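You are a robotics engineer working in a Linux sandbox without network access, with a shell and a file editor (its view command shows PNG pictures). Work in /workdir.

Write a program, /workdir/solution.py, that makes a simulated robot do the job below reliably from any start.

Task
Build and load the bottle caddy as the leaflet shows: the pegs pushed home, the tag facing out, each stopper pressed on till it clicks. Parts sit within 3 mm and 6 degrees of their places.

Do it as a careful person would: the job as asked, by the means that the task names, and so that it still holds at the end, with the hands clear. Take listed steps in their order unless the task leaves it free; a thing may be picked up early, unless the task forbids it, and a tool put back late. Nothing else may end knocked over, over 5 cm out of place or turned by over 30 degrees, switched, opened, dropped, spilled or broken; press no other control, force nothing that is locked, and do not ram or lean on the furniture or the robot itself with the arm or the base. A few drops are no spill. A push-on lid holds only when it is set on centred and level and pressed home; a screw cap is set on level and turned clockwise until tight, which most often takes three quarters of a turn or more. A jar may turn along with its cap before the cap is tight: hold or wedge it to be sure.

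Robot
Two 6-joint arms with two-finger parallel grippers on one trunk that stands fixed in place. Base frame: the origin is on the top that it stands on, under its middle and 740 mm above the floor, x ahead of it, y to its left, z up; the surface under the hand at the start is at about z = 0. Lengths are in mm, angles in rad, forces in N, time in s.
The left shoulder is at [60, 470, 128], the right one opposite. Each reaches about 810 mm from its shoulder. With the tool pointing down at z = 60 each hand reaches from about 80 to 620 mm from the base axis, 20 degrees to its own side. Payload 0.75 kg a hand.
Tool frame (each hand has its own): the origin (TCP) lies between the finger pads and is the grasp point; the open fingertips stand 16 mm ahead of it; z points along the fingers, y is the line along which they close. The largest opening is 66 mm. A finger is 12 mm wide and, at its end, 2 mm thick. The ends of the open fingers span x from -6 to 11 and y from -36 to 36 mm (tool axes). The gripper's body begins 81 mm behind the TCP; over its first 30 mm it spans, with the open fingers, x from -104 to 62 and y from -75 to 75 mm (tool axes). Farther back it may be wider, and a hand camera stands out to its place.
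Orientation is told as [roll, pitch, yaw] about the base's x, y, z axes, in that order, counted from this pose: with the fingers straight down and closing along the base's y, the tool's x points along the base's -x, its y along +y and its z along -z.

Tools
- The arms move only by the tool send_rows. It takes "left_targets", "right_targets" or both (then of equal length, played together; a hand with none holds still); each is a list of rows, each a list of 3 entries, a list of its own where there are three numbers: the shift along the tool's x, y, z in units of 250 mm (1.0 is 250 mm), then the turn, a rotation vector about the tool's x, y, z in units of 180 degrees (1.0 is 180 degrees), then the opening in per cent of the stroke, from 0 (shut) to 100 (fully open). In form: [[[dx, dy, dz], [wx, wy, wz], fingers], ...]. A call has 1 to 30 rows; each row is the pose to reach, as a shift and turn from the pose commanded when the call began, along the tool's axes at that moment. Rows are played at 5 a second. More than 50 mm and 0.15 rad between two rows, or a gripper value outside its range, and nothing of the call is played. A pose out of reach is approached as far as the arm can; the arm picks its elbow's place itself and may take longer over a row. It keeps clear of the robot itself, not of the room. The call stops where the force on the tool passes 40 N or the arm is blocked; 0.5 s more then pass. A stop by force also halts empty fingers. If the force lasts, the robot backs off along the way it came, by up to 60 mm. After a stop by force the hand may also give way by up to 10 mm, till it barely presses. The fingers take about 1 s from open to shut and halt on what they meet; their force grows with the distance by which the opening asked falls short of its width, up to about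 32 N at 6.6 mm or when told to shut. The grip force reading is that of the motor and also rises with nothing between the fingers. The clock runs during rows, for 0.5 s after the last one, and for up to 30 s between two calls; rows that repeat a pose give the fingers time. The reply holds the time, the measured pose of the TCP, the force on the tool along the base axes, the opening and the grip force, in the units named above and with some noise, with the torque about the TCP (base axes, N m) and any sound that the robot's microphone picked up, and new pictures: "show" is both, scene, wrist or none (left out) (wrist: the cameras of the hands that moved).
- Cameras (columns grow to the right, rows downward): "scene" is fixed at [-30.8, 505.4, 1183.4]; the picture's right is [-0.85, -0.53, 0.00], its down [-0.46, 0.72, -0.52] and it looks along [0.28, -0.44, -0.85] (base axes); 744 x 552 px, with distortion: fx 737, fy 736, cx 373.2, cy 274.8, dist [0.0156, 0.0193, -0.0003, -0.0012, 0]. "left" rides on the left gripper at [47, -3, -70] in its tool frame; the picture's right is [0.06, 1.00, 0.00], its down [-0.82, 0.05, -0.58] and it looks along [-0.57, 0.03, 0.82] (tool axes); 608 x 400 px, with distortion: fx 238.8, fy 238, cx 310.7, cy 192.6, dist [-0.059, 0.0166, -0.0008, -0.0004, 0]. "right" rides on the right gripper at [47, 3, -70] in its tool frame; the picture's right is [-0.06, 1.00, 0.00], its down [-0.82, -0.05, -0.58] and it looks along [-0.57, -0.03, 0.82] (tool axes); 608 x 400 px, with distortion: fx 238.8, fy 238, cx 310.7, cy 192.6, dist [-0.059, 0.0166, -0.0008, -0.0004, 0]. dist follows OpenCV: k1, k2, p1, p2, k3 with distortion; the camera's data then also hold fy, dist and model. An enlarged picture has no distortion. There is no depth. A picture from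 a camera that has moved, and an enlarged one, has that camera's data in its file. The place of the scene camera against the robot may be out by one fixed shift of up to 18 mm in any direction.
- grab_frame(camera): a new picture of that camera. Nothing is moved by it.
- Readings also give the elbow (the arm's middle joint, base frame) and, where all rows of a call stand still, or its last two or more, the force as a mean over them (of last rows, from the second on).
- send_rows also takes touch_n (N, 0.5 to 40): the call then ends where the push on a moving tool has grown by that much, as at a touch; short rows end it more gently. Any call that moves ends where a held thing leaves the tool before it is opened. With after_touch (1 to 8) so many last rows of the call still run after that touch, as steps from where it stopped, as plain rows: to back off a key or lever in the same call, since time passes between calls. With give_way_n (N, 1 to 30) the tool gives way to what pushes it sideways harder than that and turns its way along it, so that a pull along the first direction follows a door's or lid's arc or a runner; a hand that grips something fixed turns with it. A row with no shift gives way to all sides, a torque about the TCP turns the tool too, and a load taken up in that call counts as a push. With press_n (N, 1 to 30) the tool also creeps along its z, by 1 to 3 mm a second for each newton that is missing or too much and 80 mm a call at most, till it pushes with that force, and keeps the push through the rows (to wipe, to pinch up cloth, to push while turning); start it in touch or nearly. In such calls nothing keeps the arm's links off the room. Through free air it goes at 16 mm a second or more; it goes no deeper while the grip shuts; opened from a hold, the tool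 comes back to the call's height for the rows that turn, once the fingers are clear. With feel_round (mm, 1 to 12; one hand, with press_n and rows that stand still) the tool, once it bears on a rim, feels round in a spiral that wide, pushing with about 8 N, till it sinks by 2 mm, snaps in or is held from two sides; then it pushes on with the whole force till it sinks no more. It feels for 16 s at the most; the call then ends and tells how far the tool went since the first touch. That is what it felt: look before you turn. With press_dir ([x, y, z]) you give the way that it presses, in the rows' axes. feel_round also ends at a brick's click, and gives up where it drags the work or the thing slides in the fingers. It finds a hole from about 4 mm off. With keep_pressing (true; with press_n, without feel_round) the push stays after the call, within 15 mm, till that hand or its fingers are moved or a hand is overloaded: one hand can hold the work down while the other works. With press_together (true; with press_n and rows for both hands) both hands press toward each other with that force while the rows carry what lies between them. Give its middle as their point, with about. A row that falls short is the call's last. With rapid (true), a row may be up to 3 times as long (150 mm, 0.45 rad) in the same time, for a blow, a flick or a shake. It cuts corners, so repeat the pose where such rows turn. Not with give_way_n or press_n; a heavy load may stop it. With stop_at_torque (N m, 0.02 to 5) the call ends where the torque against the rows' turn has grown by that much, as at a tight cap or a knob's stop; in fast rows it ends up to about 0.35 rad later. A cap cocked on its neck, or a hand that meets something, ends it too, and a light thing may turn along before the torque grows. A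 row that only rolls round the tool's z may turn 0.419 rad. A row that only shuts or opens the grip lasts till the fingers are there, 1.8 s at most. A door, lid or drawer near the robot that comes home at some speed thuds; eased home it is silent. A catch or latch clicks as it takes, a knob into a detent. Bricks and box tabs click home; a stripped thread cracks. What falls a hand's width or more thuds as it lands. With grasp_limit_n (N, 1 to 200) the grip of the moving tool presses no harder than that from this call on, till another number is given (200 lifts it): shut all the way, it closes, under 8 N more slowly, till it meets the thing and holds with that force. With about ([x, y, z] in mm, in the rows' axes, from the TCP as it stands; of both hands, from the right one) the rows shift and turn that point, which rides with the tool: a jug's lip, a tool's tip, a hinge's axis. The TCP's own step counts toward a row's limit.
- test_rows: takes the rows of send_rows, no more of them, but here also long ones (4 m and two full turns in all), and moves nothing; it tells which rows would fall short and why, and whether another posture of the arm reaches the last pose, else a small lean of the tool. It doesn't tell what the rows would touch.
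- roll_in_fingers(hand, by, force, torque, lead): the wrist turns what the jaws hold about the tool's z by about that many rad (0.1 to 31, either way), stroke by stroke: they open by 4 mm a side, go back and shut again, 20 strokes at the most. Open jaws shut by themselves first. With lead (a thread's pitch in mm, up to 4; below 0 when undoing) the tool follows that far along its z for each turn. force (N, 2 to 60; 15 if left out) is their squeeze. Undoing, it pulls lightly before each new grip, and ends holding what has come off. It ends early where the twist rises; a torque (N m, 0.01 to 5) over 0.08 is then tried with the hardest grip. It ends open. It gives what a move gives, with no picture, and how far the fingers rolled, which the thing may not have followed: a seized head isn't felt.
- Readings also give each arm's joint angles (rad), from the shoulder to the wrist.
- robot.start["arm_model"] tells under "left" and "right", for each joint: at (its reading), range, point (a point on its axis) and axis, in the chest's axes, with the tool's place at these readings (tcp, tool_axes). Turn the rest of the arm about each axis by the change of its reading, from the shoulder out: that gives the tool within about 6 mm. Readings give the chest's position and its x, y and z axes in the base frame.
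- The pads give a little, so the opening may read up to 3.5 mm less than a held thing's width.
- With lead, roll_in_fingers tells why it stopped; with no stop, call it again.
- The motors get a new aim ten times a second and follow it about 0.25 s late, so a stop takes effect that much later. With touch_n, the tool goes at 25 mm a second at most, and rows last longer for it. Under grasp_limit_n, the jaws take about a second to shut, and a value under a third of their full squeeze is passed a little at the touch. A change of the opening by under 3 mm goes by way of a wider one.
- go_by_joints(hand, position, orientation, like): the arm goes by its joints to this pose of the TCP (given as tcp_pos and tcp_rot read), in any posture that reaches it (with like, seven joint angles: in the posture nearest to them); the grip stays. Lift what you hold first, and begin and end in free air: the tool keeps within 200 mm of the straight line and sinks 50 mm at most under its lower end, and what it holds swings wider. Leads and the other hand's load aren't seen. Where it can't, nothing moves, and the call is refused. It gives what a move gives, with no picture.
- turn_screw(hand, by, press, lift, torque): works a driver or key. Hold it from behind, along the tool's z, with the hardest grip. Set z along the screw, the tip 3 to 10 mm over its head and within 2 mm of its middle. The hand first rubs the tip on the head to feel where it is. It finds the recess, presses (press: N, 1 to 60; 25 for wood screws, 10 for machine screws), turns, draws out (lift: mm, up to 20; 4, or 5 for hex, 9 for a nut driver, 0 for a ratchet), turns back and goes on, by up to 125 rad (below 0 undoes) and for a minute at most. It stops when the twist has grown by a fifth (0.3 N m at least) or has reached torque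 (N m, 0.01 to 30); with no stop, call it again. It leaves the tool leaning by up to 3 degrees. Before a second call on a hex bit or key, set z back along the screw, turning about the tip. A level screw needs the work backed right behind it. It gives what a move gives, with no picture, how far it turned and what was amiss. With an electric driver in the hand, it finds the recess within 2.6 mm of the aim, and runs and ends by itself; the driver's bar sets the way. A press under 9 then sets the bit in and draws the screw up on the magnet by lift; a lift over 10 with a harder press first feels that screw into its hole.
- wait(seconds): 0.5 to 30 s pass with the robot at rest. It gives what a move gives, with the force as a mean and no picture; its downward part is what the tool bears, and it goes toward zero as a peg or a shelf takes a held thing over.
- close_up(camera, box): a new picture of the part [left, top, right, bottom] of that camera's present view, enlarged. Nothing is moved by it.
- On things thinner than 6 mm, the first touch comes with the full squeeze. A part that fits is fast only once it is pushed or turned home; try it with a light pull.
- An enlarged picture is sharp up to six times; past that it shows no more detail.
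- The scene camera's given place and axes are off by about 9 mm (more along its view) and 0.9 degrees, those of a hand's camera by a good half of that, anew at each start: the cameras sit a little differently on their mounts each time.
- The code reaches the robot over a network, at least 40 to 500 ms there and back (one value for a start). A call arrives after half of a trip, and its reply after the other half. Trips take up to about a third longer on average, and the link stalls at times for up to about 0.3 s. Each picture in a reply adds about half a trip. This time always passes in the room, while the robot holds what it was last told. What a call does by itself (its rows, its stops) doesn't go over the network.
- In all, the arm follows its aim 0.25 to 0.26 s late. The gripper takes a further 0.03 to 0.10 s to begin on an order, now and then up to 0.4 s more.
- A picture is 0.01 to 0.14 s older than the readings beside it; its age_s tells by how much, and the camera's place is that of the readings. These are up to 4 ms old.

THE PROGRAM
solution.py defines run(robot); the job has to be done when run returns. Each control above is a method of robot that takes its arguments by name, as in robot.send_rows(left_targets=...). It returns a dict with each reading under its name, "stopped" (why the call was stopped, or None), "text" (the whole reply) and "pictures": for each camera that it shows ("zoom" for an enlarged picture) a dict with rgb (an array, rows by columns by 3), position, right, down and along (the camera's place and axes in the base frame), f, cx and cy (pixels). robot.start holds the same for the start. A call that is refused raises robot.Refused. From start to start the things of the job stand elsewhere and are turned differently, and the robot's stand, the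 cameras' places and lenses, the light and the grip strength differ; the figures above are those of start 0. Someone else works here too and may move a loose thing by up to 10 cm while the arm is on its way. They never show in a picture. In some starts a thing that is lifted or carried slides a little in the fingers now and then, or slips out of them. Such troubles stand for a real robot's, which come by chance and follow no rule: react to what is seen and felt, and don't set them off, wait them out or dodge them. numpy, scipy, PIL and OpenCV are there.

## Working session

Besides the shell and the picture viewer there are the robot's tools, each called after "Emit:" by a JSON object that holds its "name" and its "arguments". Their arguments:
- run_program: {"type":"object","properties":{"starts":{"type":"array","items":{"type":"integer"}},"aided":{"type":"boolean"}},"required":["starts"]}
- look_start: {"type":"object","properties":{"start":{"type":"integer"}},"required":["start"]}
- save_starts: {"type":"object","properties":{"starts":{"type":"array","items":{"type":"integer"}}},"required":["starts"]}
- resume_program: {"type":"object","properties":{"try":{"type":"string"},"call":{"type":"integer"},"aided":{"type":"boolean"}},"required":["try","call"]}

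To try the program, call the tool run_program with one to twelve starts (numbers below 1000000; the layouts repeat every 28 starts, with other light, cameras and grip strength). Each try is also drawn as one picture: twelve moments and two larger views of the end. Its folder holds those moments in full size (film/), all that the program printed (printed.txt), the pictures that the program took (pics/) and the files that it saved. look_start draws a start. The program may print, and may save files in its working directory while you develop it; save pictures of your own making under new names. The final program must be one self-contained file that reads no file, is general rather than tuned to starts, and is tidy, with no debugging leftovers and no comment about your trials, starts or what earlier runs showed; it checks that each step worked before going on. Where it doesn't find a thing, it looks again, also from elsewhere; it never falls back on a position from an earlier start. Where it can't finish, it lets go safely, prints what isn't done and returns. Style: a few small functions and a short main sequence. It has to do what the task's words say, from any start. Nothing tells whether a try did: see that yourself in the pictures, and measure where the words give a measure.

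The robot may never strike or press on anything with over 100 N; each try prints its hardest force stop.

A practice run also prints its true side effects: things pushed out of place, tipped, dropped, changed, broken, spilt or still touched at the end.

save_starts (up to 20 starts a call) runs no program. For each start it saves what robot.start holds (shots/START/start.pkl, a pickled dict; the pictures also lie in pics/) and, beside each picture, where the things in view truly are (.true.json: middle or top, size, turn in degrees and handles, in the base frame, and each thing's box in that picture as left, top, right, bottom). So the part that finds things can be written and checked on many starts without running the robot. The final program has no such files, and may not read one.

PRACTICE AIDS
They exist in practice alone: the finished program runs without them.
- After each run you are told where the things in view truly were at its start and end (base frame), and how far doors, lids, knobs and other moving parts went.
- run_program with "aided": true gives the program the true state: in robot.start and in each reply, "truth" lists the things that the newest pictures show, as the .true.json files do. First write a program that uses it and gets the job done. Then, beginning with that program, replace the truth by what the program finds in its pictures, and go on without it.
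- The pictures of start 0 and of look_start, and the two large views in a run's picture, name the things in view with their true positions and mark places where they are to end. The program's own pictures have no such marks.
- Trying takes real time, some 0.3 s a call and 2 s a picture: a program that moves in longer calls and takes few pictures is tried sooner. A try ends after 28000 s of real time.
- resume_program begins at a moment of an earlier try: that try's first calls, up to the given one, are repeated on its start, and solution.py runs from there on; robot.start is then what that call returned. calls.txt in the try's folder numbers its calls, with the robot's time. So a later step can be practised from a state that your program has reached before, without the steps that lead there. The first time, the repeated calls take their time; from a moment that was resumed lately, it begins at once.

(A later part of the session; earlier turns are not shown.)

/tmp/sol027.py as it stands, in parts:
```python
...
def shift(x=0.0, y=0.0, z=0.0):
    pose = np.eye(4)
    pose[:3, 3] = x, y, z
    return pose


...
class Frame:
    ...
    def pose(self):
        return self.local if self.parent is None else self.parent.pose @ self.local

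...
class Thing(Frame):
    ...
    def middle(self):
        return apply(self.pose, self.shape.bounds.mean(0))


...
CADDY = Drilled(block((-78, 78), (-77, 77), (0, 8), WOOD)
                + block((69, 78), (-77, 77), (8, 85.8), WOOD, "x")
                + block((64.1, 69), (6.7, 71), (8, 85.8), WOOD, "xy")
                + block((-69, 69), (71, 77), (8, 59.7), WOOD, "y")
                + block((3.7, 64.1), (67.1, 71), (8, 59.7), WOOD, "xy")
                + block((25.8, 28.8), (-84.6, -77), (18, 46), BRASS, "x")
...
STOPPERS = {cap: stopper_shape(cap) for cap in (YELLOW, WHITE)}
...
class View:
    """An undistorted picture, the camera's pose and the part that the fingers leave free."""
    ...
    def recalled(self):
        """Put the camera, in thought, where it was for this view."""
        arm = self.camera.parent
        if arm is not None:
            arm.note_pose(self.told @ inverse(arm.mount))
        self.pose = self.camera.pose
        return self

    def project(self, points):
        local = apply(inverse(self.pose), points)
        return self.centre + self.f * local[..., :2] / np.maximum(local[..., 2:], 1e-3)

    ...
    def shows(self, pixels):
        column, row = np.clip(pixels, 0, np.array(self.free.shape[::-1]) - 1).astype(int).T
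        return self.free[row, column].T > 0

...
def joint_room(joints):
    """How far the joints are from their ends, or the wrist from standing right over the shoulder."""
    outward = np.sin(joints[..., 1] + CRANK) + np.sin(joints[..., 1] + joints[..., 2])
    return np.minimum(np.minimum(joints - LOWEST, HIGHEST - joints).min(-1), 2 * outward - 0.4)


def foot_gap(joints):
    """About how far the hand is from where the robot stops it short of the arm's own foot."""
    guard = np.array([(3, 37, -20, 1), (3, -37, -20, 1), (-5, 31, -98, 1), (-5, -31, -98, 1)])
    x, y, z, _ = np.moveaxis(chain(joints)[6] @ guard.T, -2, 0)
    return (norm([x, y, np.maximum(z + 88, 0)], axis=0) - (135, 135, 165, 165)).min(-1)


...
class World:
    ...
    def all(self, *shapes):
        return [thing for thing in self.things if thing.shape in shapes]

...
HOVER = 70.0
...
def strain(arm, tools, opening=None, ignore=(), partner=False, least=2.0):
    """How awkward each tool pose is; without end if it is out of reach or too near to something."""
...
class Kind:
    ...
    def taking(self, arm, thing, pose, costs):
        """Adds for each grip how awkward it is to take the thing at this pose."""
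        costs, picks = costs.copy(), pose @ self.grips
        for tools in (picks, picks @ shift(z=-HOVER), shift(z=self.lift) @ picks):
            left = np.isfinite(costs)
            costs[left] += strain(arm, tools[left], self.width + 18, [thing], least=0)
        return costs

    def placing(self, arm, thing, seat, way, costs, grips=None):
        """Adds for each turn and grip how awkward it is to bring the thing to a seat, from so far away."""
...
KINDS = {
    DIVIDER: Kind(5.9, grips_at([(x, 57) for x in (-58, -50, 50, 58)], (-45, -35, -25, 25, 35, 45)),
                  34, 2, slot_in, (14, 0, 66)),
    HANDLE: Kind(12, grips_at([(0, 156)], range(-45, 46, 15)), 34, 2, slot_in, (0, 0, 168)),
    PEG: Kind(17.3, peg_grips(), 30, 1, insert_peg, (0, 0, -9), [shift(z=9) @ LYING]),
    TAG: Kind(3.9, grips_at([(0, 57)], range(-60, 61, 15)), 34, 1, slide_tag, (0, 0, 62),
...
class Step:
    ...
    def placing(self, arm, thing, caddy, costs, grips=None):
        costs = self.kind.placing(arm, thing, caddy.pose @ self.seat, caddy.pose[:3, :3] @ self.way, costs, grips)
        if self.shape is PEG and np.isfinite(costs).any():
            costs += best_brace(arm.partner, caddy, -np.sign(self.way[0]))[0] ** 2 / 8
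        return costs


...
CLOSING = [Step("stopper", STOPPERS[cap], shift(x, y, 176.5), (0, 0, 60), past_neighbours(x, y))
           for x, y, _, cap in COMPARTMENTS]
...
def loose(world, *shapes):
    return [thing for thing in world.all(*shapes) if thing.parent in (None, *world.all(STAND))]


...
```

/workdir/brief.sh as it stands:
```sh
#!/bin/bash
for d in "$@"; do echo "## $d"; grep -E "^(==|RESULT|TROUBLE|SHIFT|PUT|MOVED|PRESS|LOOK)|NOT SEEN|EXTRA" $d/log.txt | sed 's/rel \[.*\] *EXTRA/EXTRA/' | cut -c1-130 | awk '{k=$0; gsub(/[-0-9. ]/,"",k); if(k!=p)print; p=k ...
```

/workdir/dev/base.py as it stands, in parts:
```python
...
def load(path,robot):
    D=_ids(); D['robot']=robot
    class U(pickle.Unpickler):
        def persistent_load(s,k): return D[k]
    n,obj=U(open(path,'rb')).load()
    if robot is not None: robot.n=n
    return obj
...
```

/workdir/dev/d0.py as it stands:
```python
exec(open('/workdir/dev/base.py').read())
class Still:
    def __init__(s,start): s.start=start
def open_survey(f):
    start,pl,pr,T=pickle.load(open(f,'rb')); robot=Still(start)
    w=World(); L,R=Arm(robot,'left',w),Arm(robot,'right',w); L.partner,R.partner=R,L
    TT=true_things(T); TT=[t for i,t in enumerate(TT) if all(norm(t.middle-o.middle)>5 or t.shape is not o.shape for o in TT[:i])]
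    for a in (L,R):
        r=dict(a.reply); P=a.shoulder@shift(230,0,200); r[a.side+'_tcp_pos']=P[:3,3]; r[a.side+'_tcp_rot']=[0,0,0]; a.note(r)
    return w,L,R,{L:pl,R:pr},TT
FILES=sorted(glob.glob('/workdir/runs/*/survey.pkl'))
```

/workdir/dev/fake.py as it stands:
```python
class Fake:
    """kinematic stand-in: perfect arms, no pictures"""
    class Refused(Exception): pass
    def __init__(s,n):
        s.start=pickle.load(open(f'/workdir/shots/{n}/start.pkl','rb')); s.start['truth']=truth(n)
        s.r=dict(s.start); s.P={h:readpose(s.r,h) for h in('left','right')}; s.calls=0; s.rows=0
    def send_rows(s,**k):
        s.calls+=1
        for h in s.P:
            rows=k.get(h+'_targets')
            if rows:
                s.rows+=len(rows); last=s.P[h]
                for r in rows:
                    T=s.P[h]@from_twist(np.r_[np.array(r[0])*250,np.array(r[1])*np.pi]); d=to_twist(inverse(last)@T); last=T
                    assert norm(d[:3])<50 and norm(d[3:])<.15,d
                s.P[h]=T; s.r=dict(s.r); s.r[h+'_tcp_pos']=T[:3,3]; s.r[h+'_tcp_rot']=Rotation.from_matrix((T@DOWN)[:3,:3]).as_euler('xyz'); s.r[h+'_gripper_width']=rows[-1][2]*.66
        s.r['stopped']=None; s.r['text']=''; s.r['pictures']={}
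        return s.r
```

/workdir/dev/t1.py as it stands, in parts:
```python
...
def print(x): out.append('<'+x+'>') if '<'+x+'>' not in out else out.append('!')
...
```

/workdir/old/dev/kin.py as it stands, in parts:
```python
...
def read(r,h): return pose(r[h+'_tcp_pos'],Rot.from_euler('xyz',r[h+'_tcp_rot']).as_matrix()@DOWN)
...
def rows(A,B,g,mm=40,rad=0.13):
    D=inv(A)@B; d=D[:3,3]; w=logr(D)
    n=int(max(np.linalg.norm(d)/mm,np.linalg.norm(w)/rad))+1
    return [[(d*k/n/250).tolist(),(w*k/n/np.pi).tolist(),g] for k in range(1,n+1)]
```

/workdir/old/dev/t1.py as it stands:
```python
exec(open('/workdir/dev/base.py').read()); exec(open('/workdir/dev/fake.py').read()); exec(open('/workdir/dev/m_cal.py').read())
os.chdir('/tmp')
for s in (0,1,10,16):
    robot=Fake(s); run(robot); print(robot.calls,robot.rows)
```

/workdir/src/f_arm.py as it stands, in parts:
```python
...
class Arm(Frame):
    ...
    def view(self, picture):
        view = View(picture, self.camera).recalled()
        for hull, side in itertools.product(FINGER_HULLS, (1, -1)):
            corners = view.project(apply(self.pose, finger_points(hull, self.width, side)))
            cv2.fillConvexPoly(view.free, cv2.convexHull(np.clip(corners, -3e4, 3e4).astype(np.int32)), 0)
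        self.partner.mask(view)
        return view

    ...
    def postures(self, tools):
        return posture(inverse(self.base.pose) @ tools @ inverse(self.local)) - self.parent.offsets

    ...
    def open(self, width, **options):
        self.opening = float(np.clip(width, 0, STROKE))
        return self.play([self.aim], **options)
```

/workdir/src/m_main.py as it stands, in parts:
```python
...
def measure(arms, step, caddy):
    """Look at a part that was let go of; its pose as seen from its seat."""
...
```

```bash
cd /workdir
for s in 246 252; do awk '/== 13/{p=1} p' runs/029_start$s/log.txt | head -12 | cut -c1-140; done; cat src/c_vision.py
```

```text
== 13 pegs 626
o159 c630 caddy 0.90 /215 s0.8 [ 0.4 0.6 -0.1 -0. -0.1 -0. ]  
o159 c630 peg 0.63 0.83 /83 s1.7 [ 2.9 -1.1 1.2 9. 6.7 -0.1]  
RESULT peg [ 3.1 -1.3 0.6 9.1 3.1 0.1] ['snap'] TRUE ng peg tilt 15 yaw -79.0 z [55.0, 80.0]
STATE 15/2 ? | [239.0, 30.0] -81.0 | 201,58 283,3 273,70 213,-8
TAKE left peg [225. 104. 64.] c633
o160 c636 caddy 1.00 /80 s1.4 [ 0.7 1. -0.4 0. 0.1 0. ]  
o160 c636 peg 0.58 /84 s3.0 [-1.6 0.3 -1.2 2.6 1.1 -2.1] NOT SEEN 
o161 c638 caddy 0.91 /58 s0.8 [ 0.1 -0. -0.5 0. 0. 0.1]  
o161 c638 peg 0.64 /103 s3.4 [-2.3 -0.2 -2.1 2.9 -0.8 0.3]  
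settle 0.7 in 0
c641 F [-0. 1. 3.] 
== 13 pegs 670
o163 c674 caddy 0.94 /193 s0.9 [ 0.2 -0.2 -0.5 0.1 -0.1 0.1]  
o163 c674 peg 0.74 0.82 /94 s1.4 [ 1.6 1.1 0.3 -8.2 5.6 -1.2]  
RESULT peg [ 2.6 1.1 0.3 -8.2 2. -1.4] ['snap'] TRUE ng peg tilt 15 yaw 64.0 z [55.0, 80.0]
STATE 15/-2 15/1 | [269.0, 9.0] 66.0 | 247,58 287,-32 313,27 218,-4
TAKE right peg [234. -57. 68.] c677
o164 c680 caddy 0.95 /80 s0.6 [-0.2 -0.4 -0.2 -0. 0.1 -0. ]  
o164 c680 peg 0.28 /80 s1.1 [ 0.1 -0.4 -0.4 0.1 0. -0.2] NOT SEEN 
o165 c682 caddy 0.95 /63 s0.7 [-0.3 -0.3 0. 0. 0. -0. ]  
o165 c682 peg 0.24 /82 s1.1 [-0.3 -0.5 -0.7 -0. 0.1 -0.2] NOT SEEN 
settle 0.9 in 2
c687 F [ 0. -0. -0.] 


# ---------------------------------------------------------------- fitting shapes to pictures

def tint(rgb):
    """Colour measures in which shading counts for little."""
    return np.log(rgb + 12.0) @ np.array([[0.12, 0.12, 0.12], [0.7, 0, -0.7], [0.5, -1.0, 0.5]]).T


class View:
    """An undistorted picture, the camera's pose and the part that the fingers leave free."""

    def __init__(self, picture, camera=None):
        self.rgb = np.ascontiguousarray(picture["rgb"], np.uint8)
        self.f, self.centre = picture["f"], np.array([picture["cx"], picture["cy"]], float)
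        if picture.get("dist") is not None:
            lens, plain = (np.array([[self.f, 0, self.centre[0]], [0, fy, self.centre[1]], [0, 0, 1]])
                           for fy in (picture["fy"], self.f))
            maps = cv2.initUndistortRectifyMap(lens, np.array(picture["dist"], float), None, plain,
                                               self.rgb.shape[1::-1], cv2.CV_32FC1)
            self.rgb = cv2.remap(self.rgb, *maps, cv2.INTER_CUBIC, borderMode=cv2.BORDER_REPLICATE)
        self.told = shift(*picture["position"])
        axes = np.array([picture["right"], picture["down"], picture["along"]], float)
        self.told[:3, :3] = Rotation.from_matrix(axes.T).as_matrix()
        self.camera, self.pose = camera, self.told
        self.soft = cv2.GaussianBlur(self.rgb.astype(np.float32), (0, 0), 0.7)
        self.free = np.zeros(self.rgb.shape[:2], np.uint8)
        self.free[3:-3, 3:-3] = 1
        self.votes = None

    def recalled(self):
        """Put the camera, in thought, where it was for this view."""
        arm = self.camera.parent
        if arm is not None:
            arm.note_pose(self.told @ inverse(arm.mount))
        self.pose = self.camera.pose
        return self

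    def project(self, points):
        local = apply(inverse(self.pose), points)
        return self.centre + self.f * local[..., :2] / np.maximum(local[..., 2:], 1e-3)

    def rays(self, pixels):
        flat = (np.asarray(pixels, float) - self.centre) / self.f
        return np.concatenate([flat, np.ones_like(flat[..., :1])], -1) @ self.pose[:3, :3].T

    def at_height(self, pixels, z):
        rays = self.rays(pixels)
        return self.pose[:3, 3] + rays * (z - self.pose[2, 3]) / np.minimum(rays[..., 2:], -1e-6)

    def shows(self, pixels):
        column, row = np.clip(pixels, 0, np.array(self.free.shape[::-1]) - 1).astype(int).T
        return self.free[row, column].T > 0

    def sample(self, pixels):
        return cv2.remap(self.soft, pixels.astype(np.float32), None, cv2.INTER_LINEAR, borderMode=cv2.BORDER_REPLICATE)

    def cast(self, pixels, things):
        """Depth and colour that the given things would show at these pixels."""
        return cast_things(things, self.pose[:3, 3], self.rays(pixels))


def visible_edges(view, thing, others):
    """The thing's edge points in view: places, pixels, normals and the change of tint across each."""
    local, along = thing.shape.edges(apply(inverse(thing.pose), view.pose[:3, 3]))
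    points, sharp = apply(thing.pose, local), np.arange(len(local)) < thing.shape.sharp
    pixels = view.project(points)
    depth = apply(inverse(view.pose), points)[:, 2]
    tangent = view.project(apply(thing.pose, local + along)) - pixels
    keep = np.flatnonzero(view.shows(pixels) & (depth > 15) & (norm(tangent, axis=1) * depth > 0.25 * view.f))
    things = [thing] + [other for other in others if other is not thing]
    keep = keep[view.cast(pixels[keep], things)[0] > depth[keep] - 0.3]
    normals = unit(tangent[keep]) @ np.array([[0, 1], [-1, 0]])
    (far_a, colour_a), (far_b, colour_b) = (view.cast(pixels[keep] + side * normals, things) for side in (-0.5, 0.5))
    real = (colour_a != colour_b) | sharp[keep] | (np.maximum(far_a, far_b) > depth[keep] + 8)
    change = tint(COLOURS[colour_b]) - tint(COLOURS[colour_a])
    return points[keep][real], pixels[keep][real], normals[real], change[real]


def edge_candidates(view, pixels, normals, change, reach):
    """Along each normal, the offsets of the picture's likeliest edges and how well each suits."""
    steps = np.arange(-reach - 2, reach + 3)
    spots = pixels[:, None] + steps[:, None] * normals[:, None]
    line = view.sample(spots)
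    slope = norm(line[:, 2:] - line[:, :-2], axis=2)
    before, here, after = slope[:, :-2], slope[:, 1:-1], slope[:, 2:]
    offsets = steps[2:-2] + np.clip((after - before) / (2 * np.maximum(2 * here - before - after, 1e-6)), -0.5, 0.5)
    tints = tint(line)
    seen = tints[:, 4:] - tints[:, :-4]
    size = norm(change, axis=1)[:, None]
    agree = np.einsum("nsk,nk->ns", seen, unit(change))
    coloured = np.clip(agree / (0.5 * size + 1e-6), 0, 1) * np.clip(agree / (norm(seen, axis=2) + 1e-6), 0, 1) ** 2
    shaded = 0.5 * np.clip(abs(seen[..., 0]) / 0.05 - 0.25, 0, 1) / (1 + (norm(seen[..., 1:], axis=2) / 0.25) ** 4)
    plain = 0.25 * np.clip(norm(seen, axis=2) / 0.1 - 0.3, 0, 1) * (agree > -0.5 * norm(seen, axis=2))
    scores = np.max([coloured, plain, shaded * np.exp(-(size / 0.15) ** 2)], axis=0)
    scores *= (here >= before) * (here > after) * view.shows(spots[:, 2:-2])
    best = np.argsort(-scores, axis=1)[:, :4]
    return np.take_along_axis(offsets, best, 1), np.take_along_axis(scores, best, 1)


def edge_slopes(view, points, normals, pose):
    """How far each edge pixel moves along its normal with a twist of the pose."""
    local = apply(inverse(view.pose), points)
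    pull = np.c_[normals, -(normals * local[:, :2]).sum(1) / local[:, 2]] * view.f / local[:, 2:]
    pull = pull @ view.pose[:3, :3].T @ pose[:3, :3]
    return np.c_[pull, np.cross(apply(inverse(pose), points), pull)]


def best_twist(slopes, offsets, scores, so_far, reach):
    """The twist, in units of its doubt, that brings most edges onto a candidate; each edge's support and miss."""
    spread = np.sqrt((slopes ** 2).mean(0)) + 1e-9
    twists = np.random.default_rng(0).normal(size=(24 if reach > 6 else 1, 6)) * np.minimum(1, reach / 3 / spread)
    twists[0] = 0
    for blur in np.geomspace(max(reach / 3, 1), 0.7, 10):
        misses = offsets - (twists @ slopes.T)[..., None]
        likely = scores * np.exp(-0.5 * (misses / blur) ** 2)
        total = likely.sum(2) + 1e-9
        weight = total / (total + 0.15) / (2 * blur ** 2)
        normal = (slopes.T * weight[:, None]) @ slopes + np.eye(6)
        aims = (likely * offsets).sum(2) / total
        merit = np.log(total + 0.15).sum(1) - 2 * ((twists + so_far) ** 2).sum(1)
        order = np.argsort(-merit)[:max(1, int(0.8 * len(twists)))]
        twists = np.linalg.solve(normal, ((weight * aims) @ slopes - so_far)[..., None])[order, :, 0]
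    return twists[0], total[order[0]], aims[order[0]] - slopes @ twists[0]


class Match:
    """Where a view shows a thing that lies within a spread of twists; share is how much of its outline was found."""

    def __init__(self, view, thing, others, spread, edges=visible_edges):
        self.share, self.count, self.surprise = 0.0, 0, 0.0
        self.found = Thing(thing.name, thing.shape, thing.pose)
        others = [other for other in others if other is not thing]
        so_far, reach = np.zeros(6), None
        for last in (False, False, False, True):
            points, pixels, normals, change = edges(view, self.found, others)
            if change.any(1).sum() < 8:
                return
            slopes = edge_slopes(view, points, normals, self.found.pose)
            reach = reach or int(np.clip(2.5 * norm(slopes @ spread) / len(slopes) ** 0.5 + 2, 4, 60))
            offsets, scores = edge_candidates(view, pixels, normals, change, reach)
            twist, support, misses = best_twist(slopes @ spread, offsets, scores, so_far, reach)
            so_far += twist
            self.found.correct(spread @ twist)
            if last or reach <= 3:
                break
            reach = max(3, reach // 4)
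        self.share, self.count = float((support[change.any(1)] > 0.12).mean()), int(change.any(1).sum())
        self.surprise = norm(so_far)
        noise = 0.3 ** 2 + (0.15 * norm(slopes[:, :3], axis=1)) ** 2
        weights, glare = support / (support + 0.15) / noise / max(4, len(slopes) / 24), np.sign(change[:, 0])
        slopes_net = slopes - np.outer(glare, (weights * glare) @ slopes / (weights @ glare ** 2 + 0.6 / noise.mean()))
        weight, pull = (slopes_net.T * weights) @ slopes, (slopes_net.T * weights) @ misses
        depth = np.r_[0.006 * (points.mean(0) - view.pose[:3, 3]) @ self.found.pose[:3, :3], 0, 0, 0]
        discount = np.eye(6) - np.outer(weight @ depth, depth) / (1 + depth @ weight @ depth)
        self.weight, self.pull = discount @ weight, discount @ pull
```

```bash
cd /workdir && ./brief.sh runs/029_start242 | tail -14; grep TAKE runs/020_start130/log.txt | tail -5; cat dev/t1.py; cat > dev/t6.py <<'E'
exec(open('/workdir/dev/base.py').read())
arms,parts=load('/workdir/runs/029_start242/step11.ck',None)
w=arms[0].world; c,=w.all(CADDY)
for t in w.things: print(t.name,t.middle.round(),end='; ')
print()
for t in loose(w,*STOPPERS.values()):
    k=KINDS[t.shape]; a=arms[1]
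    print(t.name,t.middle.round(),t.pose[2,2], k.taking(a,t,t.pose,k.costs).min())
    picks=t.pose@k.grips
    for nm,tools in (('pick',picks),('hover',picks@shift(z=-HOVER)),('lift',shift(z=25)@picks)):
        J=a.postures(tools); print(nm,(joint_room(J)>0).sum(),joint_room(J).max(),np.isfinite(strain(a,tools,45,[t],least=0)).sum(),foot_gap(J).max())
for s in CLOSING: print([s.placing(a,None,c,s.costs).min() for a in arms])
E
python3 dev/t6.py
```

```text
RESULT green bottle [ 1.2 0.8 0. -0.1 -0.2 0. ] [] TRUE bottle tilt 0 yaw 12.0 z [8.0, 186.0]
== 9 stopper 444 cpu 99
o116 c462 caddy 0.00 0.00 /0 s0.0 [0. 0. 0. 0. 0. 0.] NOT SEEN 
RESULT white stopper [-0.3 -0.7 -0.3 -0.5 1. -0. ] ['snap'] TRUE topper tilt 0 yaw -126.0 z [177.0, 205.0]
== 10 stopper 477 cpu 102
o126 c495 bottle 0.00 /0 s0.0 [0. 0. 0. 0. 0. 0.] NOT SEEN at [-1.3 -0.5]
o129 c508 caddy 0.00 0.00 0.00 /0 s0.0 [0. 0. 0. 0. 0. 0.] NOT SEEN 
o129 c508 bottle 0.60 /52 s1.6 [-0.8 -0.7 -0.2 0. 0.1 -0.1] NOT SEEN at [-1. -0.4]
o130 c511 caddy 0.00 0.00 0.00 /0 s0.0 [0. 0. 0. 0. 0. 0.] NOT SEEN 
RESULT yellow stopper [ 0.8 0.3 -1. 0.6 -0.3 0. ] ['snap'] TRUE topper tilt 0 yaw 9.0 z [177.0, 205.0]
== 11 stopper 511 cpu 106
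TROUBLE stopper: no hand can bring the part to its place
TROUBLE Stopped, as too many attempts went wrong. Not done: stopper, stopper.
== end 540 cpu 497
TAKE left green bottle [115. 26. 97.] c595
TAKE right white stopper [ 266. -310. 14.] c620
TAKE right yellow stopper [ 176. -253. 14.] c655
TAKE right yellow stopper [ 272. -486. 14.] c691
TAKE right white stopper [ 5. -304. 14.] c724
exec(open('/workdir/dev/base.py').read()); exec(open('/workdir/dev/fake.py').read())
class F(Fake):
    W={'left':0,'right':0}
    def send_rows(s,**k):
        r=Fake.send_rows(s,**k)
        for h in s.P:
            if k.get(h+'_targets') and k[h+'_targets'][-1][2]==0: r[h+'_gripper_width']=s.W[h]
            r[h+'_mean force']=np.zeros(3)
        return r
    def go_by_joints(s,hand,position,**k):
        s.P[hand][:3,3]=position; s.r=dict(s.r); s.r[hand+'_tcp_pos']=position; s.r['stopped']=None; s.r['text']=''; return s.r
class V:
    def __init__(s,a): s.pose=a.camera.pose
    def project(s,p): return p
    def shows(s,p): return np.array([True])
World.observe=lambda *a,**k:True; Arm.zoom=lambda a,*x:V(a)
SLACK=SLACK*1e-3; DROOP=DROOP*0
def check_table(a): pass
_take,_put,_shift,_print=take,put_down,shift_caddy,print
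def take(a,t,g,wd,l):
    F.W[a.side]=wd; f=foot_gap(a.postures(t.pose@g))
    if f<15: out.append('f%d'%f)
    _take(a,t,g,wd,l)
def put_down(a,p): out.append(a.side[0]+'>'+a.load.name[-7:].strip()[:3]); _put(a,p)
def shift_caddy(c,a,g,wd,m): out.append('%s[%d %d %d]'%(a.side[0],*(m/[1,1,DEG]))); _shift(c,a,g,wd,m)
def see_seated(*a,**k): pass
def best_brace(a,c,side,partner=False,_b=best_brace):
    r=_b(a,c,side,partner)
    if partner:
        h=a.partner; T=c.pose@PEGS[int(side<0)].seat@inverse(h.load.local)
        out.append('B%.1f/%d(%s lean%d room%.1f)'%(r[0],apply(inverse(c.pose)@r[2],(3,0,16))[1],h.side[0],np.arcsin(h.pose[:3,2]@h.load.pose[:3,2])/DEG,h.room(h.postures(T),17,partner=False)))
    return r
def push(p,*a,_p=push,**k): _p(p,*a,**k); p[0][0].world.heard.append('snap')
def print(x): out.append('<'+x+'>') if '<'+x+'>' not in out else out.append('!')
for s in eval(sys.argv[1]):
    robot=F(s%28); w=World(); L,R=arms=[Arm(robot,'left',w),Arm(robot,'right',w)]; L.partner,R.partner=R,L; out=[]; t0=time.time(); G=np.random.default_rng(s)
    wake(arms); w.things+=true_things(truth(s%28)); c,=w.all(CADDY)
    for t in G.permutation(w.all(PEG,*BOTTLES.values(),*STOPPERS.values()))[:5*(s>27)]:
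        for _ in range(30):
            P=shift(*G.uniform(50,100)*unit(G.normal(size=2)))@t.local; m=P[:3,3]*(1,1,0)+(0,0,10)
            if min(gaps(o,m[None])[0] for o in w.things[1:] if o is not t)>t.shape.bounds[1,0]+18 and 0<m[0]<600 and abs(m[1])<530: t.local=P; break
    w.room.local=shift(max(640,*(t.corners[:,0].max()+50*(t.shape in KINDS) for t in w.things[5:])))
    for st in BUILDING+farthest_first(LOADING,R,c)+farthest_first(CLOSING,R,c):
        st.__init__(st.name,st.shape,st.seat,st.way,st.sides)
    try:
      for st in BUILDING+farthest_first(LOADING,R,c)+farthest_first(CLOSING,R,c):
        if not loose(w,st.shape):
            out.append('?'); st.part=w.place(Thing(st.name,st.shape,st.seat),st.seat,0,c); continue
        do_step(arms,st,c); w.place(st.part,st.turned(c),0,c)
    except Trouble as e: out.append('FAILED %s %s'%(st.name,[t.middle[:2].round() for t in loose(w,st.shape)]))
    _print(s,*out,'%.0fs'%(time.time()-t0),flush=True)
room [-110.    0.  200.]; post [ 0.  0. 55.]; pole [-139.    0.  488.]; foot [ 60. 470.  85.]; foot [  60. -470.   85.]; stand [334. 239.  14.]; handle [151.  47.  92.]; divider [151.  47.  41.]; tag [231.  45.  53.]; caddy [155.  47.  43.]; leaflet [543.   7.   1.]; leaflet [520.   7. 131.]; green bottle [189.  80.  97.]; brown bottle [116.  81.  97.]; green bottle [115.  13.  97.]; brown bottle [187.  12.  97.]; block [ 237. -413.    8.]; peg [149. -27.  68.]; peg [153. 121.  68.]; white stopper [189.  80. 190.]; white stopper [   5. -305.   14.]; yellow stopper [116.  81. 189.]; yellow stopper [119. 578.  14.]; 
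white stopper [   5. -305.   14.] 0.9999999511330028 0.5737186809252128
pick 74 0.6748559660821378 68 65.17647833421242
hover 72 0.6562155523068158 67 116.3930755631703
lift 78 0.6354824416779117 73 65.16760864513247
yellow stopper [119. 578.  14.] 6.123233995736765e-17 inf
pick 0 -0.25110831500384495 0 536.66226460021
hover 0 -0.25110831500384495 0 536.4698797673193
lift 0 -0.25110831500384495 0 538.8086479369499
[np.float64(0.6573158320414882), np.float64(0.6738147610776013)]
[np.float64(0.9156362857318091), np.float64(1.5501947978880117)]
[np.float64(0.6445981905324895), np.float64(0.6876177637594151)]
[np.float64(0.8993978094663144), np.float64(1.4915488105879893)]
```

```bash
cd /workdir && cat src/h_find.py; grep -E "found" runs/029_start242/log.txt | cut -c1-70 | tail -12; cat dev/d4.py
```

```text
# ---------------------------------------------------------------- finding things by their colours

TINTS = np.array([[(-25, -12, -5), (14, 12, 5)], [(-20, 42, -20), (35, 95, -4)], [(-50, 68, -45), (5, 150, -16)],
                  [(-48, 38, -3), (5, 90, 10)], [(-48, 17, -6), (-5, 38, 3)], [(-40, 35, 13), (20, 120, 60)],
                  [(-18, 30, -60), (35, 140, -14)], [(-7, 17, -10), (40, 53, 2)], [(-48, 38, -3), (-8, 85, 10)],
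                  [(-48, 20, -50), (-5, 45, -7)], [(-32, 48, -20), (30, 100, -4)]]) / 100
ROOM_COLOURS = [colour for colour in range(len(COLOURS)) if colour not in BOTTLES]
WAYS = np.array([(turn(z=2.4 * k) @ turn(y=np.arccos(1 - (k + 0.5) / 60)))[:3, 2] for k in range(120)])
LYING = turn(y=np.pi / 2)
TURNED = np.array([turn(z=2.4 * k) for k in range(60)])
RESTS = {PEG: TURNED @ shift(z=9) @ LYING, LEAFLET_FOOT: [turn(z=yaw * DEG) for yaw in range(-102, -77, 4)],
         **dict.fromkeys(STOPPERS.values(), TURNED @ (20 * [np.eye(4), shift(z=28) @ DOWN, shift(z=14) @ LYING]))}
SLOTS = {HANDLE: shift(0, 50, 8), DIVIDER: shift(0, -5, 8), TAG: shift(0, -55, 8)}
SPOTTED = (5, 5, 0.2, 0.1, 0.1, 6)


def within_table(spots, margin=0):
    return (abs(spots[..., 0] - 305) < 375 - margin) & (abs(spots[..., 1]) < 600 - margin)


def covered(view, pixels):
    blank = np.zeros_like(view.free)
    return cv2.fillConvexPoly(blank, cv2.convexHull(pixels.astype(np.int32)), 1) if len(pixels) else blank


def colour_votes(view):
    """How each pixel speaks for a thing that would show each colour there; the table's blue is the standard."""
    tints = tint(view.soft)
    spots = view.at_height(np.dstack(np.indices(view.free.shape)[::-1]), 0)
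    near = within_table(spots) & (view.free > 0)
    table = tints[near] if near.any() else tints[0]
    tints = (tints - np.median(table[table[:, 1] <= np.percentile(table[:, 1], 35)], axis=0))[:, :, None]
    fits = ((tints > TINTS[:, 0]) & (tints < TINTS[:, 1])).all(3)
    blue = np.argwhere(ndimage.binary_opening(fits[..., TABLE] & near, iterations=3))
    votes = fits.astype(np.int8) * 2 - fits[..., TABLE, None] - ~ndimage.maximum_filter(fits, (5, 5, 1))
    votes[..., TABLE] = -4 * ~fits[..., TABLE]
    votes[..., ROOM_COLOURS] *= (covered(view, blue[:, ::-1]) | within_table(spots, 100))[..., None] > 0
    return votes * (view.free[..., None] > 0)


def unexplained(view, known):
    """A view's colour votes without those that known things account for."""
    if view.votes is None:
        view.votes = colour_votes(view)
    votes = view.votes.copy()
    for thing in known:
        points = apply(thing.pose, thing.shape.edges(np.zeros(3))[0])
        pixels = view.project(points[apply(inverse(view.pose), points)[:, 2] > 20])
        rows, columns = np.nonzero(cv2.dilate(covered(view, pixels), np.ones((5, 5))))
        own = (view.votes[rows, columns][:, thing.shape.colours] > 0).any(1) | (thing.shape is LEAFLET)
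        votes[rows[own], columns[own]] = votes[rows, columns, TABLE] = 0
        votes[rows, columns] += votes[rows, columns] == -1
    return votes


class Sketch:
    """A thing with what is on it, as points of its colours and of the table round it, seen from all sides."""

    def __init__(self, family):
        corners = apply(inverse(family[0].pose), np.concatenate([thing.corners for thing in family]))
        self.middle, self.sizes = (corners.min(0) + corners.max(0)) / 2, np.ptp(corners, axis=0)
        self.power = 1 if family[0].shape is LEAFLET_FOOT else 3
        self.points, self.colours = (np.array(column) for column in zip(*(self.from_side(family, way) for way in WAYS)))

    def from_side(self, family, way):
        across, pose, cell = unit(np.cross(way, UP)), family[0].pose, norm(self.sizes) / 30 + 0.2
        grid = (np.indices((37, 37)).reshape(2, -1).T - 18) * cell
        eye, rays = self.middle + 500 * way, grid @ [across, np.cross(way, across)] - 500 * way
        depth, colours = cast_things(family, apply(pose, eye), rays @ pose[:3, :3].T)
        off, nearest = ndimage.distance_transform_edt(np.isinf(depth).reshape(37, 37), return_indices=True)
        points = eye + rays * depth.reshape(37, 37)[tuple(nearest)].reshape(-1, 1)
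        shares = np.isfinite(depth) / np.sqrt(np.bincount(colours)[colours])
        picks = np.r_[np.searchsorted(np.cumsum(shares), np.linspace(0.004, 0.996, 120) * shares.sum()),
                      CHANCE.choice(np.flatnonzero(abs(off - 1.6 - 3 / cell) < 0.7), 40)]
        return points[picks], colours[picks]

    def scores(self, view, votes, poses):
        """For each pose, the mean vote of the pixels that the points fall on."""
        seen = inverse(view.pose) @ poses
        spin, origin = seen[:, :3, :3], seen[:, None, :3, 3]
        sides = ((-origin @ spin - self.middle)[:, 0] @ WAYS.T).argmax(1)
        local = self.points[sides] @ np.swapaxes(spin, 1, 2) + origin
        pixels = view.centre + 0.5 + view.f * local[..., :2] / np.maximum(local[..., 2:], 1e-3)
        pixels = np.clip(pixels, 0, np.array(view.free.shape[::-1]) - 1).astype(int)
        return votes[pixels[..., 1], pixels[..., 0], self.colours[sides]].sum(1) / 240

    def climb(self, polls, poses):
        """The pose near one of these that suits the views' votes best, and how well it does."""
        for scale in (1, 0.8, 0.6, 0.4, 0.3, 0.15, 0):
            merits = sum(np.maximum(self.scores(view, votes, poses), -0.4) ** self.power for view, votes in polls)
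            poses = np.resize(poses[np.argsort(-merits)[:20]], (300, 4, 4))
            steps = CHANCE.normal(size=(len(poses), 3)) * scale * (np.arange(len(poses)) > 0)[:, None]
            middles = poses[:, :2, :3] @ self.middle + poses[:, :2, 3] + steps[:, :2] * np.median(self.sizes) / 7
            spins = Rotation.from_rotvec(steps[:, 2:] * min(0.16, 25 / norm(self.sizes)) * UP)
            poses[:, :3, :3] = spins.as_matrix() @ poses[:, :3, :3]
            poses[:, :2, 3] = middles - poses[:, :2, :3] @ self.middle
        return poses[0], merits.max()

    def seeds(self, view, votes, rests, known):
        """Poses on the table, not behind known things, that put the thing over pixels of its colours."""
        pixels = [np.argwhere(votes[..., colour] > 0)[:, ::-1] for colour in np.unique(self.colours)]
        pixels = np.concatenate([CHANCE.permutation(found)[:400] for found in pixels])
        spots = view.at_height(pixels, CHANCE.uniform(0, 2 * apply(rests[0], self.middle)[2], (len(pixels), 1)))
        spots = spots[within_table(spots) & (view.cast(pixels, known)[0] > apply(inverse(view.pose), spots)[:, 2] + 15)]
        return np.array([shift(*(spot - apply(rest, self.middle))[:2]) @ rest
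                         for spot, rest in zip(spots, itertools.cycle(rests))])


def find(world, views, family):
    """Look in the views for a thing with what is on it, and enter it in the world; tells whether it was found."""
    thing, sketch = family[0], Sketch(family)
    known = [other for other in world.things if other not in (world.room, *family)]
    polls = [(view, unexplained(view.recalled(), known)) for view in views]
    seeds = [sketch.seeds(view, votes, RESTS.get(thing.shape, TURNED), known) for view, votes in polls]
    guesses = [sketch.climb([poll], poses)[0] for poll, poses in zip(polls, seeds) if len(poses)]
    pose, merit = sketch.climb(polls, np.array(guesses)) if guesses else (None, 0)
    if merit < 0.25:
        return False
    world.place(thing, pose, SPOTTED)
    world.things += [part for part in family if part not in world.things]
    scores = np.array([sketch.scores(view, votes, pose[None])[0] for view, votes in polls])
    for k, part in itertools.product(np.argsort(-scores)[:(scores > 0.1).sum()], family):
        world.observe(views[k].recalled(), part)
    return True


def kit(world):
    """The things to look for, the large ones first, each with what is on it."""
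    stand, foot = Thing("stand", STAND, np.eye(4)), Thing("leaflet", LEAFLET_FOOT, np.eye(4))
    boards = [world.loosen(Thing(name, shape, SLOTS[shape], stand), (1.5, 0.7, 0.2, 1.5, 0.2, 0.5))
              for name, shape in (("handle", HANDLE), ("divider", DIVIDER), ("tag", TAG))]
    small = (2 * [("green bottle", BOTTLES[GREEN]), ("brown bottle", BOTTLES[BROWN])] + [("block", STRIP)]
             + 2 * [("peg", PEG)] + 2 * [("white stopper", STOPPERS[WHITE])]
             + 2 * [("yellow stopper", STOPPERS[YELLOW])])
    return [[stand] + boards, [Thing("caddy", CADDY, np.eye(4))],
            [foot, Thing("leaflet", LEAFLET, turn(x=-28 * DEG), foot)],
            *([Thing(name, shape, np.eye(4))] for name, shape in small)]


def face_holder(world, views, caddy, former):
    """Of the caddy's four turns, take the one that best suits its outline and the brass of the tag's holder."""
    def merit(pose):
        caddy.local, total = pose, 5 * pose[:3, 0] @ former[:3, 0]
        for view in views:
            pixels = view.recalled().project(apply(pose, CADDY.points[CADDY.points[:, 1] < -78]))
            pixels = np.round(pixels[view.shows(pixels)]).astype(int)
            columns, rows = pixels[view.cast(pixels, world.things)[1] == BRASS].T
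            total += ((view.votes[rows, columns, BRASS] > 0) - 0.05).sum() + 30 * world.match(view, caddy).share
        return total

    world.place(caddy, max([caddy.local @ turn(z=k * np.pi / 2) for k in range(4)], key=merit), SPOTTED)


def overhead_view(arms):
    """A picture of the fixed camera, without what the arms hide."""
    world, view = arms[0].world, View(arms[0].robot.grab_frame(camera="scene")["pictures"]["scene"])
    view.camera = world.overhead = world.overhead or world.loosen(Frame(view.told), (12, 12, 18, 1, 1, 1))
    for arm in arms:
        arm.mask(view.recalled())
    return view


def search(arms, views, family, tries=6):
    """Find a thing, looking again where the views so far show least, and first near where it was."""
    world, thing, former = arms[0].world, family[0], family[0].pose
    for attempt in range(tries + 1):
        found = find(world, views, family)
        if found and thing.shape is CADDY:
            face_holder(world, views, thing, former)
        for arm in arms:
            arm.note(arm.reply)
        if found or attempt == tries:
            return found
        spots = CHANCE.uniform((0, -540, 5), (610, 540, 5), (600, 3))
        others = [other for other in world.things if other not in (world.room, *family)]
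        spots = spots[np.min([gaps(other, spots) for other in others], axis=0) > 12]
        seen = norm(spots - former[:3, 3], axis=1) / 60 * (thing in world.things)
        for view in views:
            rays = spots - view.pose[:3, 3]
            in_sight = view.shows(view.project(spots)) & (cast_things(others, view.pose[:3, 3], rays)[0] > 1)
            seen += in_sight * 2 * view.f / norm(rays, axis=1)
        arm = min(arms, key=lambda arm: norm(arm.shoulder[:3, 3] - spots[seen.argmin()]))
        with suppress(Trouble):
            park(arm.partner)
            view_from_aside(arm, spots[seen.argmin(), None], [UP], 420, 0.8)
        views.append(arm.view(arm.robot.grab_frame(camera=arm.side)["pictures"][arm.side]))


def look_for(arm, thing):
    """Find a thing that isn't where it was."""
    arms, thing = [arm, arm.partner], thing.parent or thing
    views = [overhead_view(arms), arm.view(arm.robot.grab_frame(camera=arm.side)["pictures"][arm.side])]
    if not search(arms, views, arm.world.family(thing)):
        raise Lost(f"the {thing.name} can't be found")


def check_table(arms):
    """Look for each thing in whose place the fixed camera sees the bare table."""
    world, view = arms[0].world, overhead_view(arms)
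    bare = colour_votes(view)[..., RED] == -2
    for thing in world.all(CADDY, STAND, STRIP, PEG, *BOTTLES.values(), *STOPPERS.values()):
        points = apply(thing.pose, thing.shape.edges(np.zeros(3))[0])
        pixels = view.project(points - 4 * unit(points - thing.middle))
        columns, rows = np.round(pixels[view.shows(pixels)]).astype(int).T
        if thing.parent is None and bare[rows, columns].sum() > (0.6 if thing.shape is PEG else 0.3) * len(points):
            look_for(min(arms, key=lambda arm: norm(arm.pose[:3, 3] - thing.middle)), thing)


def take_stock(arms):
    """Look the table over, find everything on it, and learn the errors of arms and cameras on the way."""
    world, views = arms[0].world, []
    for arm in arms:
        pictures = survey(arm)
        arm.find_fingers(pictures)
        views += [arm.view(picture) for picture in pictures]
        arm.note(arm.reply)
    views.append(overhead_view(arms))
    families = kit(world)
    doubts = world.cover.copy()
    for family in families:
        needed = family[0].shape not in (STRIP, LEAFLET_FOOT)
        if not search(arms, views, family, 8 if needed else 1) and needed:
            raise Lost(f"a {family[0].name} can't be found")
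    world.cover = np.pad(doubts, (0, len(world.cover) - len(doubts)))
    things = [thing for family in families for thing in family if thing in world.things]
    for thing in things:
        world.loosen(thing, 0 if thing.parent else SPOTTED)
    for view, thing in itertools.product(views[3:] + views[:3], things):
        world.observe(view.recalled(), thing)
    for arm in arms:
        arm.note(arm.reply)
    world.room.local = shift(max(640, *(thing.corners[:, 0].max() + 50 * (thing.shape in KINDS) for thing in things)))
found leaflet [546. 9. 1.] 3.19 15
found green bottle [ 397. -276. 89.] 4.13 15
found brown bottle [298. -1. 89.] 4.04 15
found green bottle [ 101. -175. 89.] 2.94 15
found brown bottle [328. -89. 89.] 2.96 15
found block [ 238. -411. 8.] 2.25 15
found peg [292. 380. 9.] 1.69 15
found peg [ 34. 145. 9.] 1.27 15
found white stopper [ 266. -310. 14.] 3.40 15
found white stopper [ 6. -305. 14.] 1.41 15
found yellow stopper [ 176. -253. 14.] 1.19 15
found yellow stopper [119. 578. 14.] 0.84 15
exec(open('/workdir/dev/d0.py').read())
exec(open('/workdir/dev/m_common.py').read())
for k in sys.argv[1:]:
    f=FILES[int(k)] if k.isdigit() else k; w,L,R,pics,TT=open_survey(f); t0=time.time(); log=[]; start=L.robot.start; V=[]
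    survey=lambda a:pics[a]
    def overhead_view(arms,real=globals().setdefault('_ov',overhead_view)):
        L.robot.grab_frame=lambda camera:start; old=[a.reply for a in arms]
        if 'parked' not in start: [a.note(start) for a in arms]
        v=real(arms); [a.note(r) for a,r in zip(arms,old)]; return v
    def search(arms,views,fam,tries,real=globals().setdefault('_se',search)):
        V[:]=views; ok=real(arms,views,fam,0); log.append('%s %.1f%s'%(fam[0].name[:2],MERIT[0],'' if ok else ' MISSING')); return True
    take_stock([L,R]); E=errors(w,TT)
    print(f[-22:-11],'%.0fs'%(time.time()-t0),*log,'| mean %.1f'%np.mean([e[1] for e in E]),*['%s %.0f/%.0f'%(n[:3],d,a) for n,d,a in E if d>6 or 3<a and n!='block'],flush=True)
    ims=[overlay(v.recalled(),w.things[5:],w.things)[:300] for v in V[:14]]
    cv2.imwrite(f'v/s{k if k.isdigit() else ""}.png',np.vstack([np.hstack([ims[i],ims[i+7]]) for i in range(7)]))
    if os.environ.get('VEC'):
        print(*[(t.name[:3],*t.middle[:2].round().astype(int).tolist(),(t.middle-min([o for o in TT if o.shape is t.shape],key=lambda o:norm(o.middle-t.middle)).middle)[:2].round(1).tolist()) for t in w.all(STAND,CADDY,PEG,*BOTTLES.values())]); print(*[(a.parent.offsets/DEG,tw(inverse(a.mount)@a.camera.local),tw(inverse(a.shoulder)@a.base.local)) for a in (L,R)],sep='\n')
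```

```bash
cd /workdir && cat dev/d0.py; cat > dev/d8.py <<'E'
exec(open('/workdir/dev/d0.py').read())
w,L,R,pics,TT=open_survey(sys.argv[1]); rows=[]
for spot in eval(sys.argv[2]):
    ims=[]
    V=[(a,a.view(p)) for a in (L,R) for p in pics[a]]+[(None,View(L.robot.start['pictures']['scene']))]
    for a,v in V:
        if a: v.recalled()
        u=v.project(np.array([spot],float))
        if (0<u).all() and (u<v.free.shape[::-1]).all():
            x,y=u[0].astype(int); im=cv2.resize(np.pad(v.rgb[:,:,::-1],((40,40),(40,40),(0,0)))[y:y+80,x:x+80],(160,160),interpolation=cv2.INTER_CUBIC); cv2.putText(im,str(v.shows(u)[0]),(2,12),0,0.4,(0,255,255)); ims.append(im)
    rows.append(np.hstack((ims+[np.zeros((160,160,3),np.uint8)]*7)[:7]))
cv2.imwrite('v/a.png',np.vstack(rows))
E
rm -f v/a.png; python3 dev/d8.py runs/029_start242/survey.pkl "[(119,578,14),(272,-488,14),(177,-255,14)]"
```

```text
exec(open('/workdir/dev/base.py').read())
class Still:
    def __init__(s,start): s.start=start
def open_survey(f):
    start,pl,pr,T=pickle.load(open(f,'rb')); robot=Still(start)
    w=World(); L,R=Arm(robot,'left',w),Arm(robot,'right',w); L.partner,R.partner=R,L
    TT=true_things(T); TT=[t for i,t in enumerate(TT) if all(norm(t.middle-o.middle)>5 or t.shape is not o.shape for o in TT[:i])]
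    for a in (L,R):
        r=dict(a.reply); P=a.shoulder@shift(230,0,200); r[a.side+'_tcp_pos']=P[:3,3]; r[a.side+'_tcp_rot']=[0,0,0]; a.note(r)
    return w,L,R,{L:pl,R:pr},TT
FILES=sorted(glob.glob('/workdir/runs/*/survey.pkl'))
```

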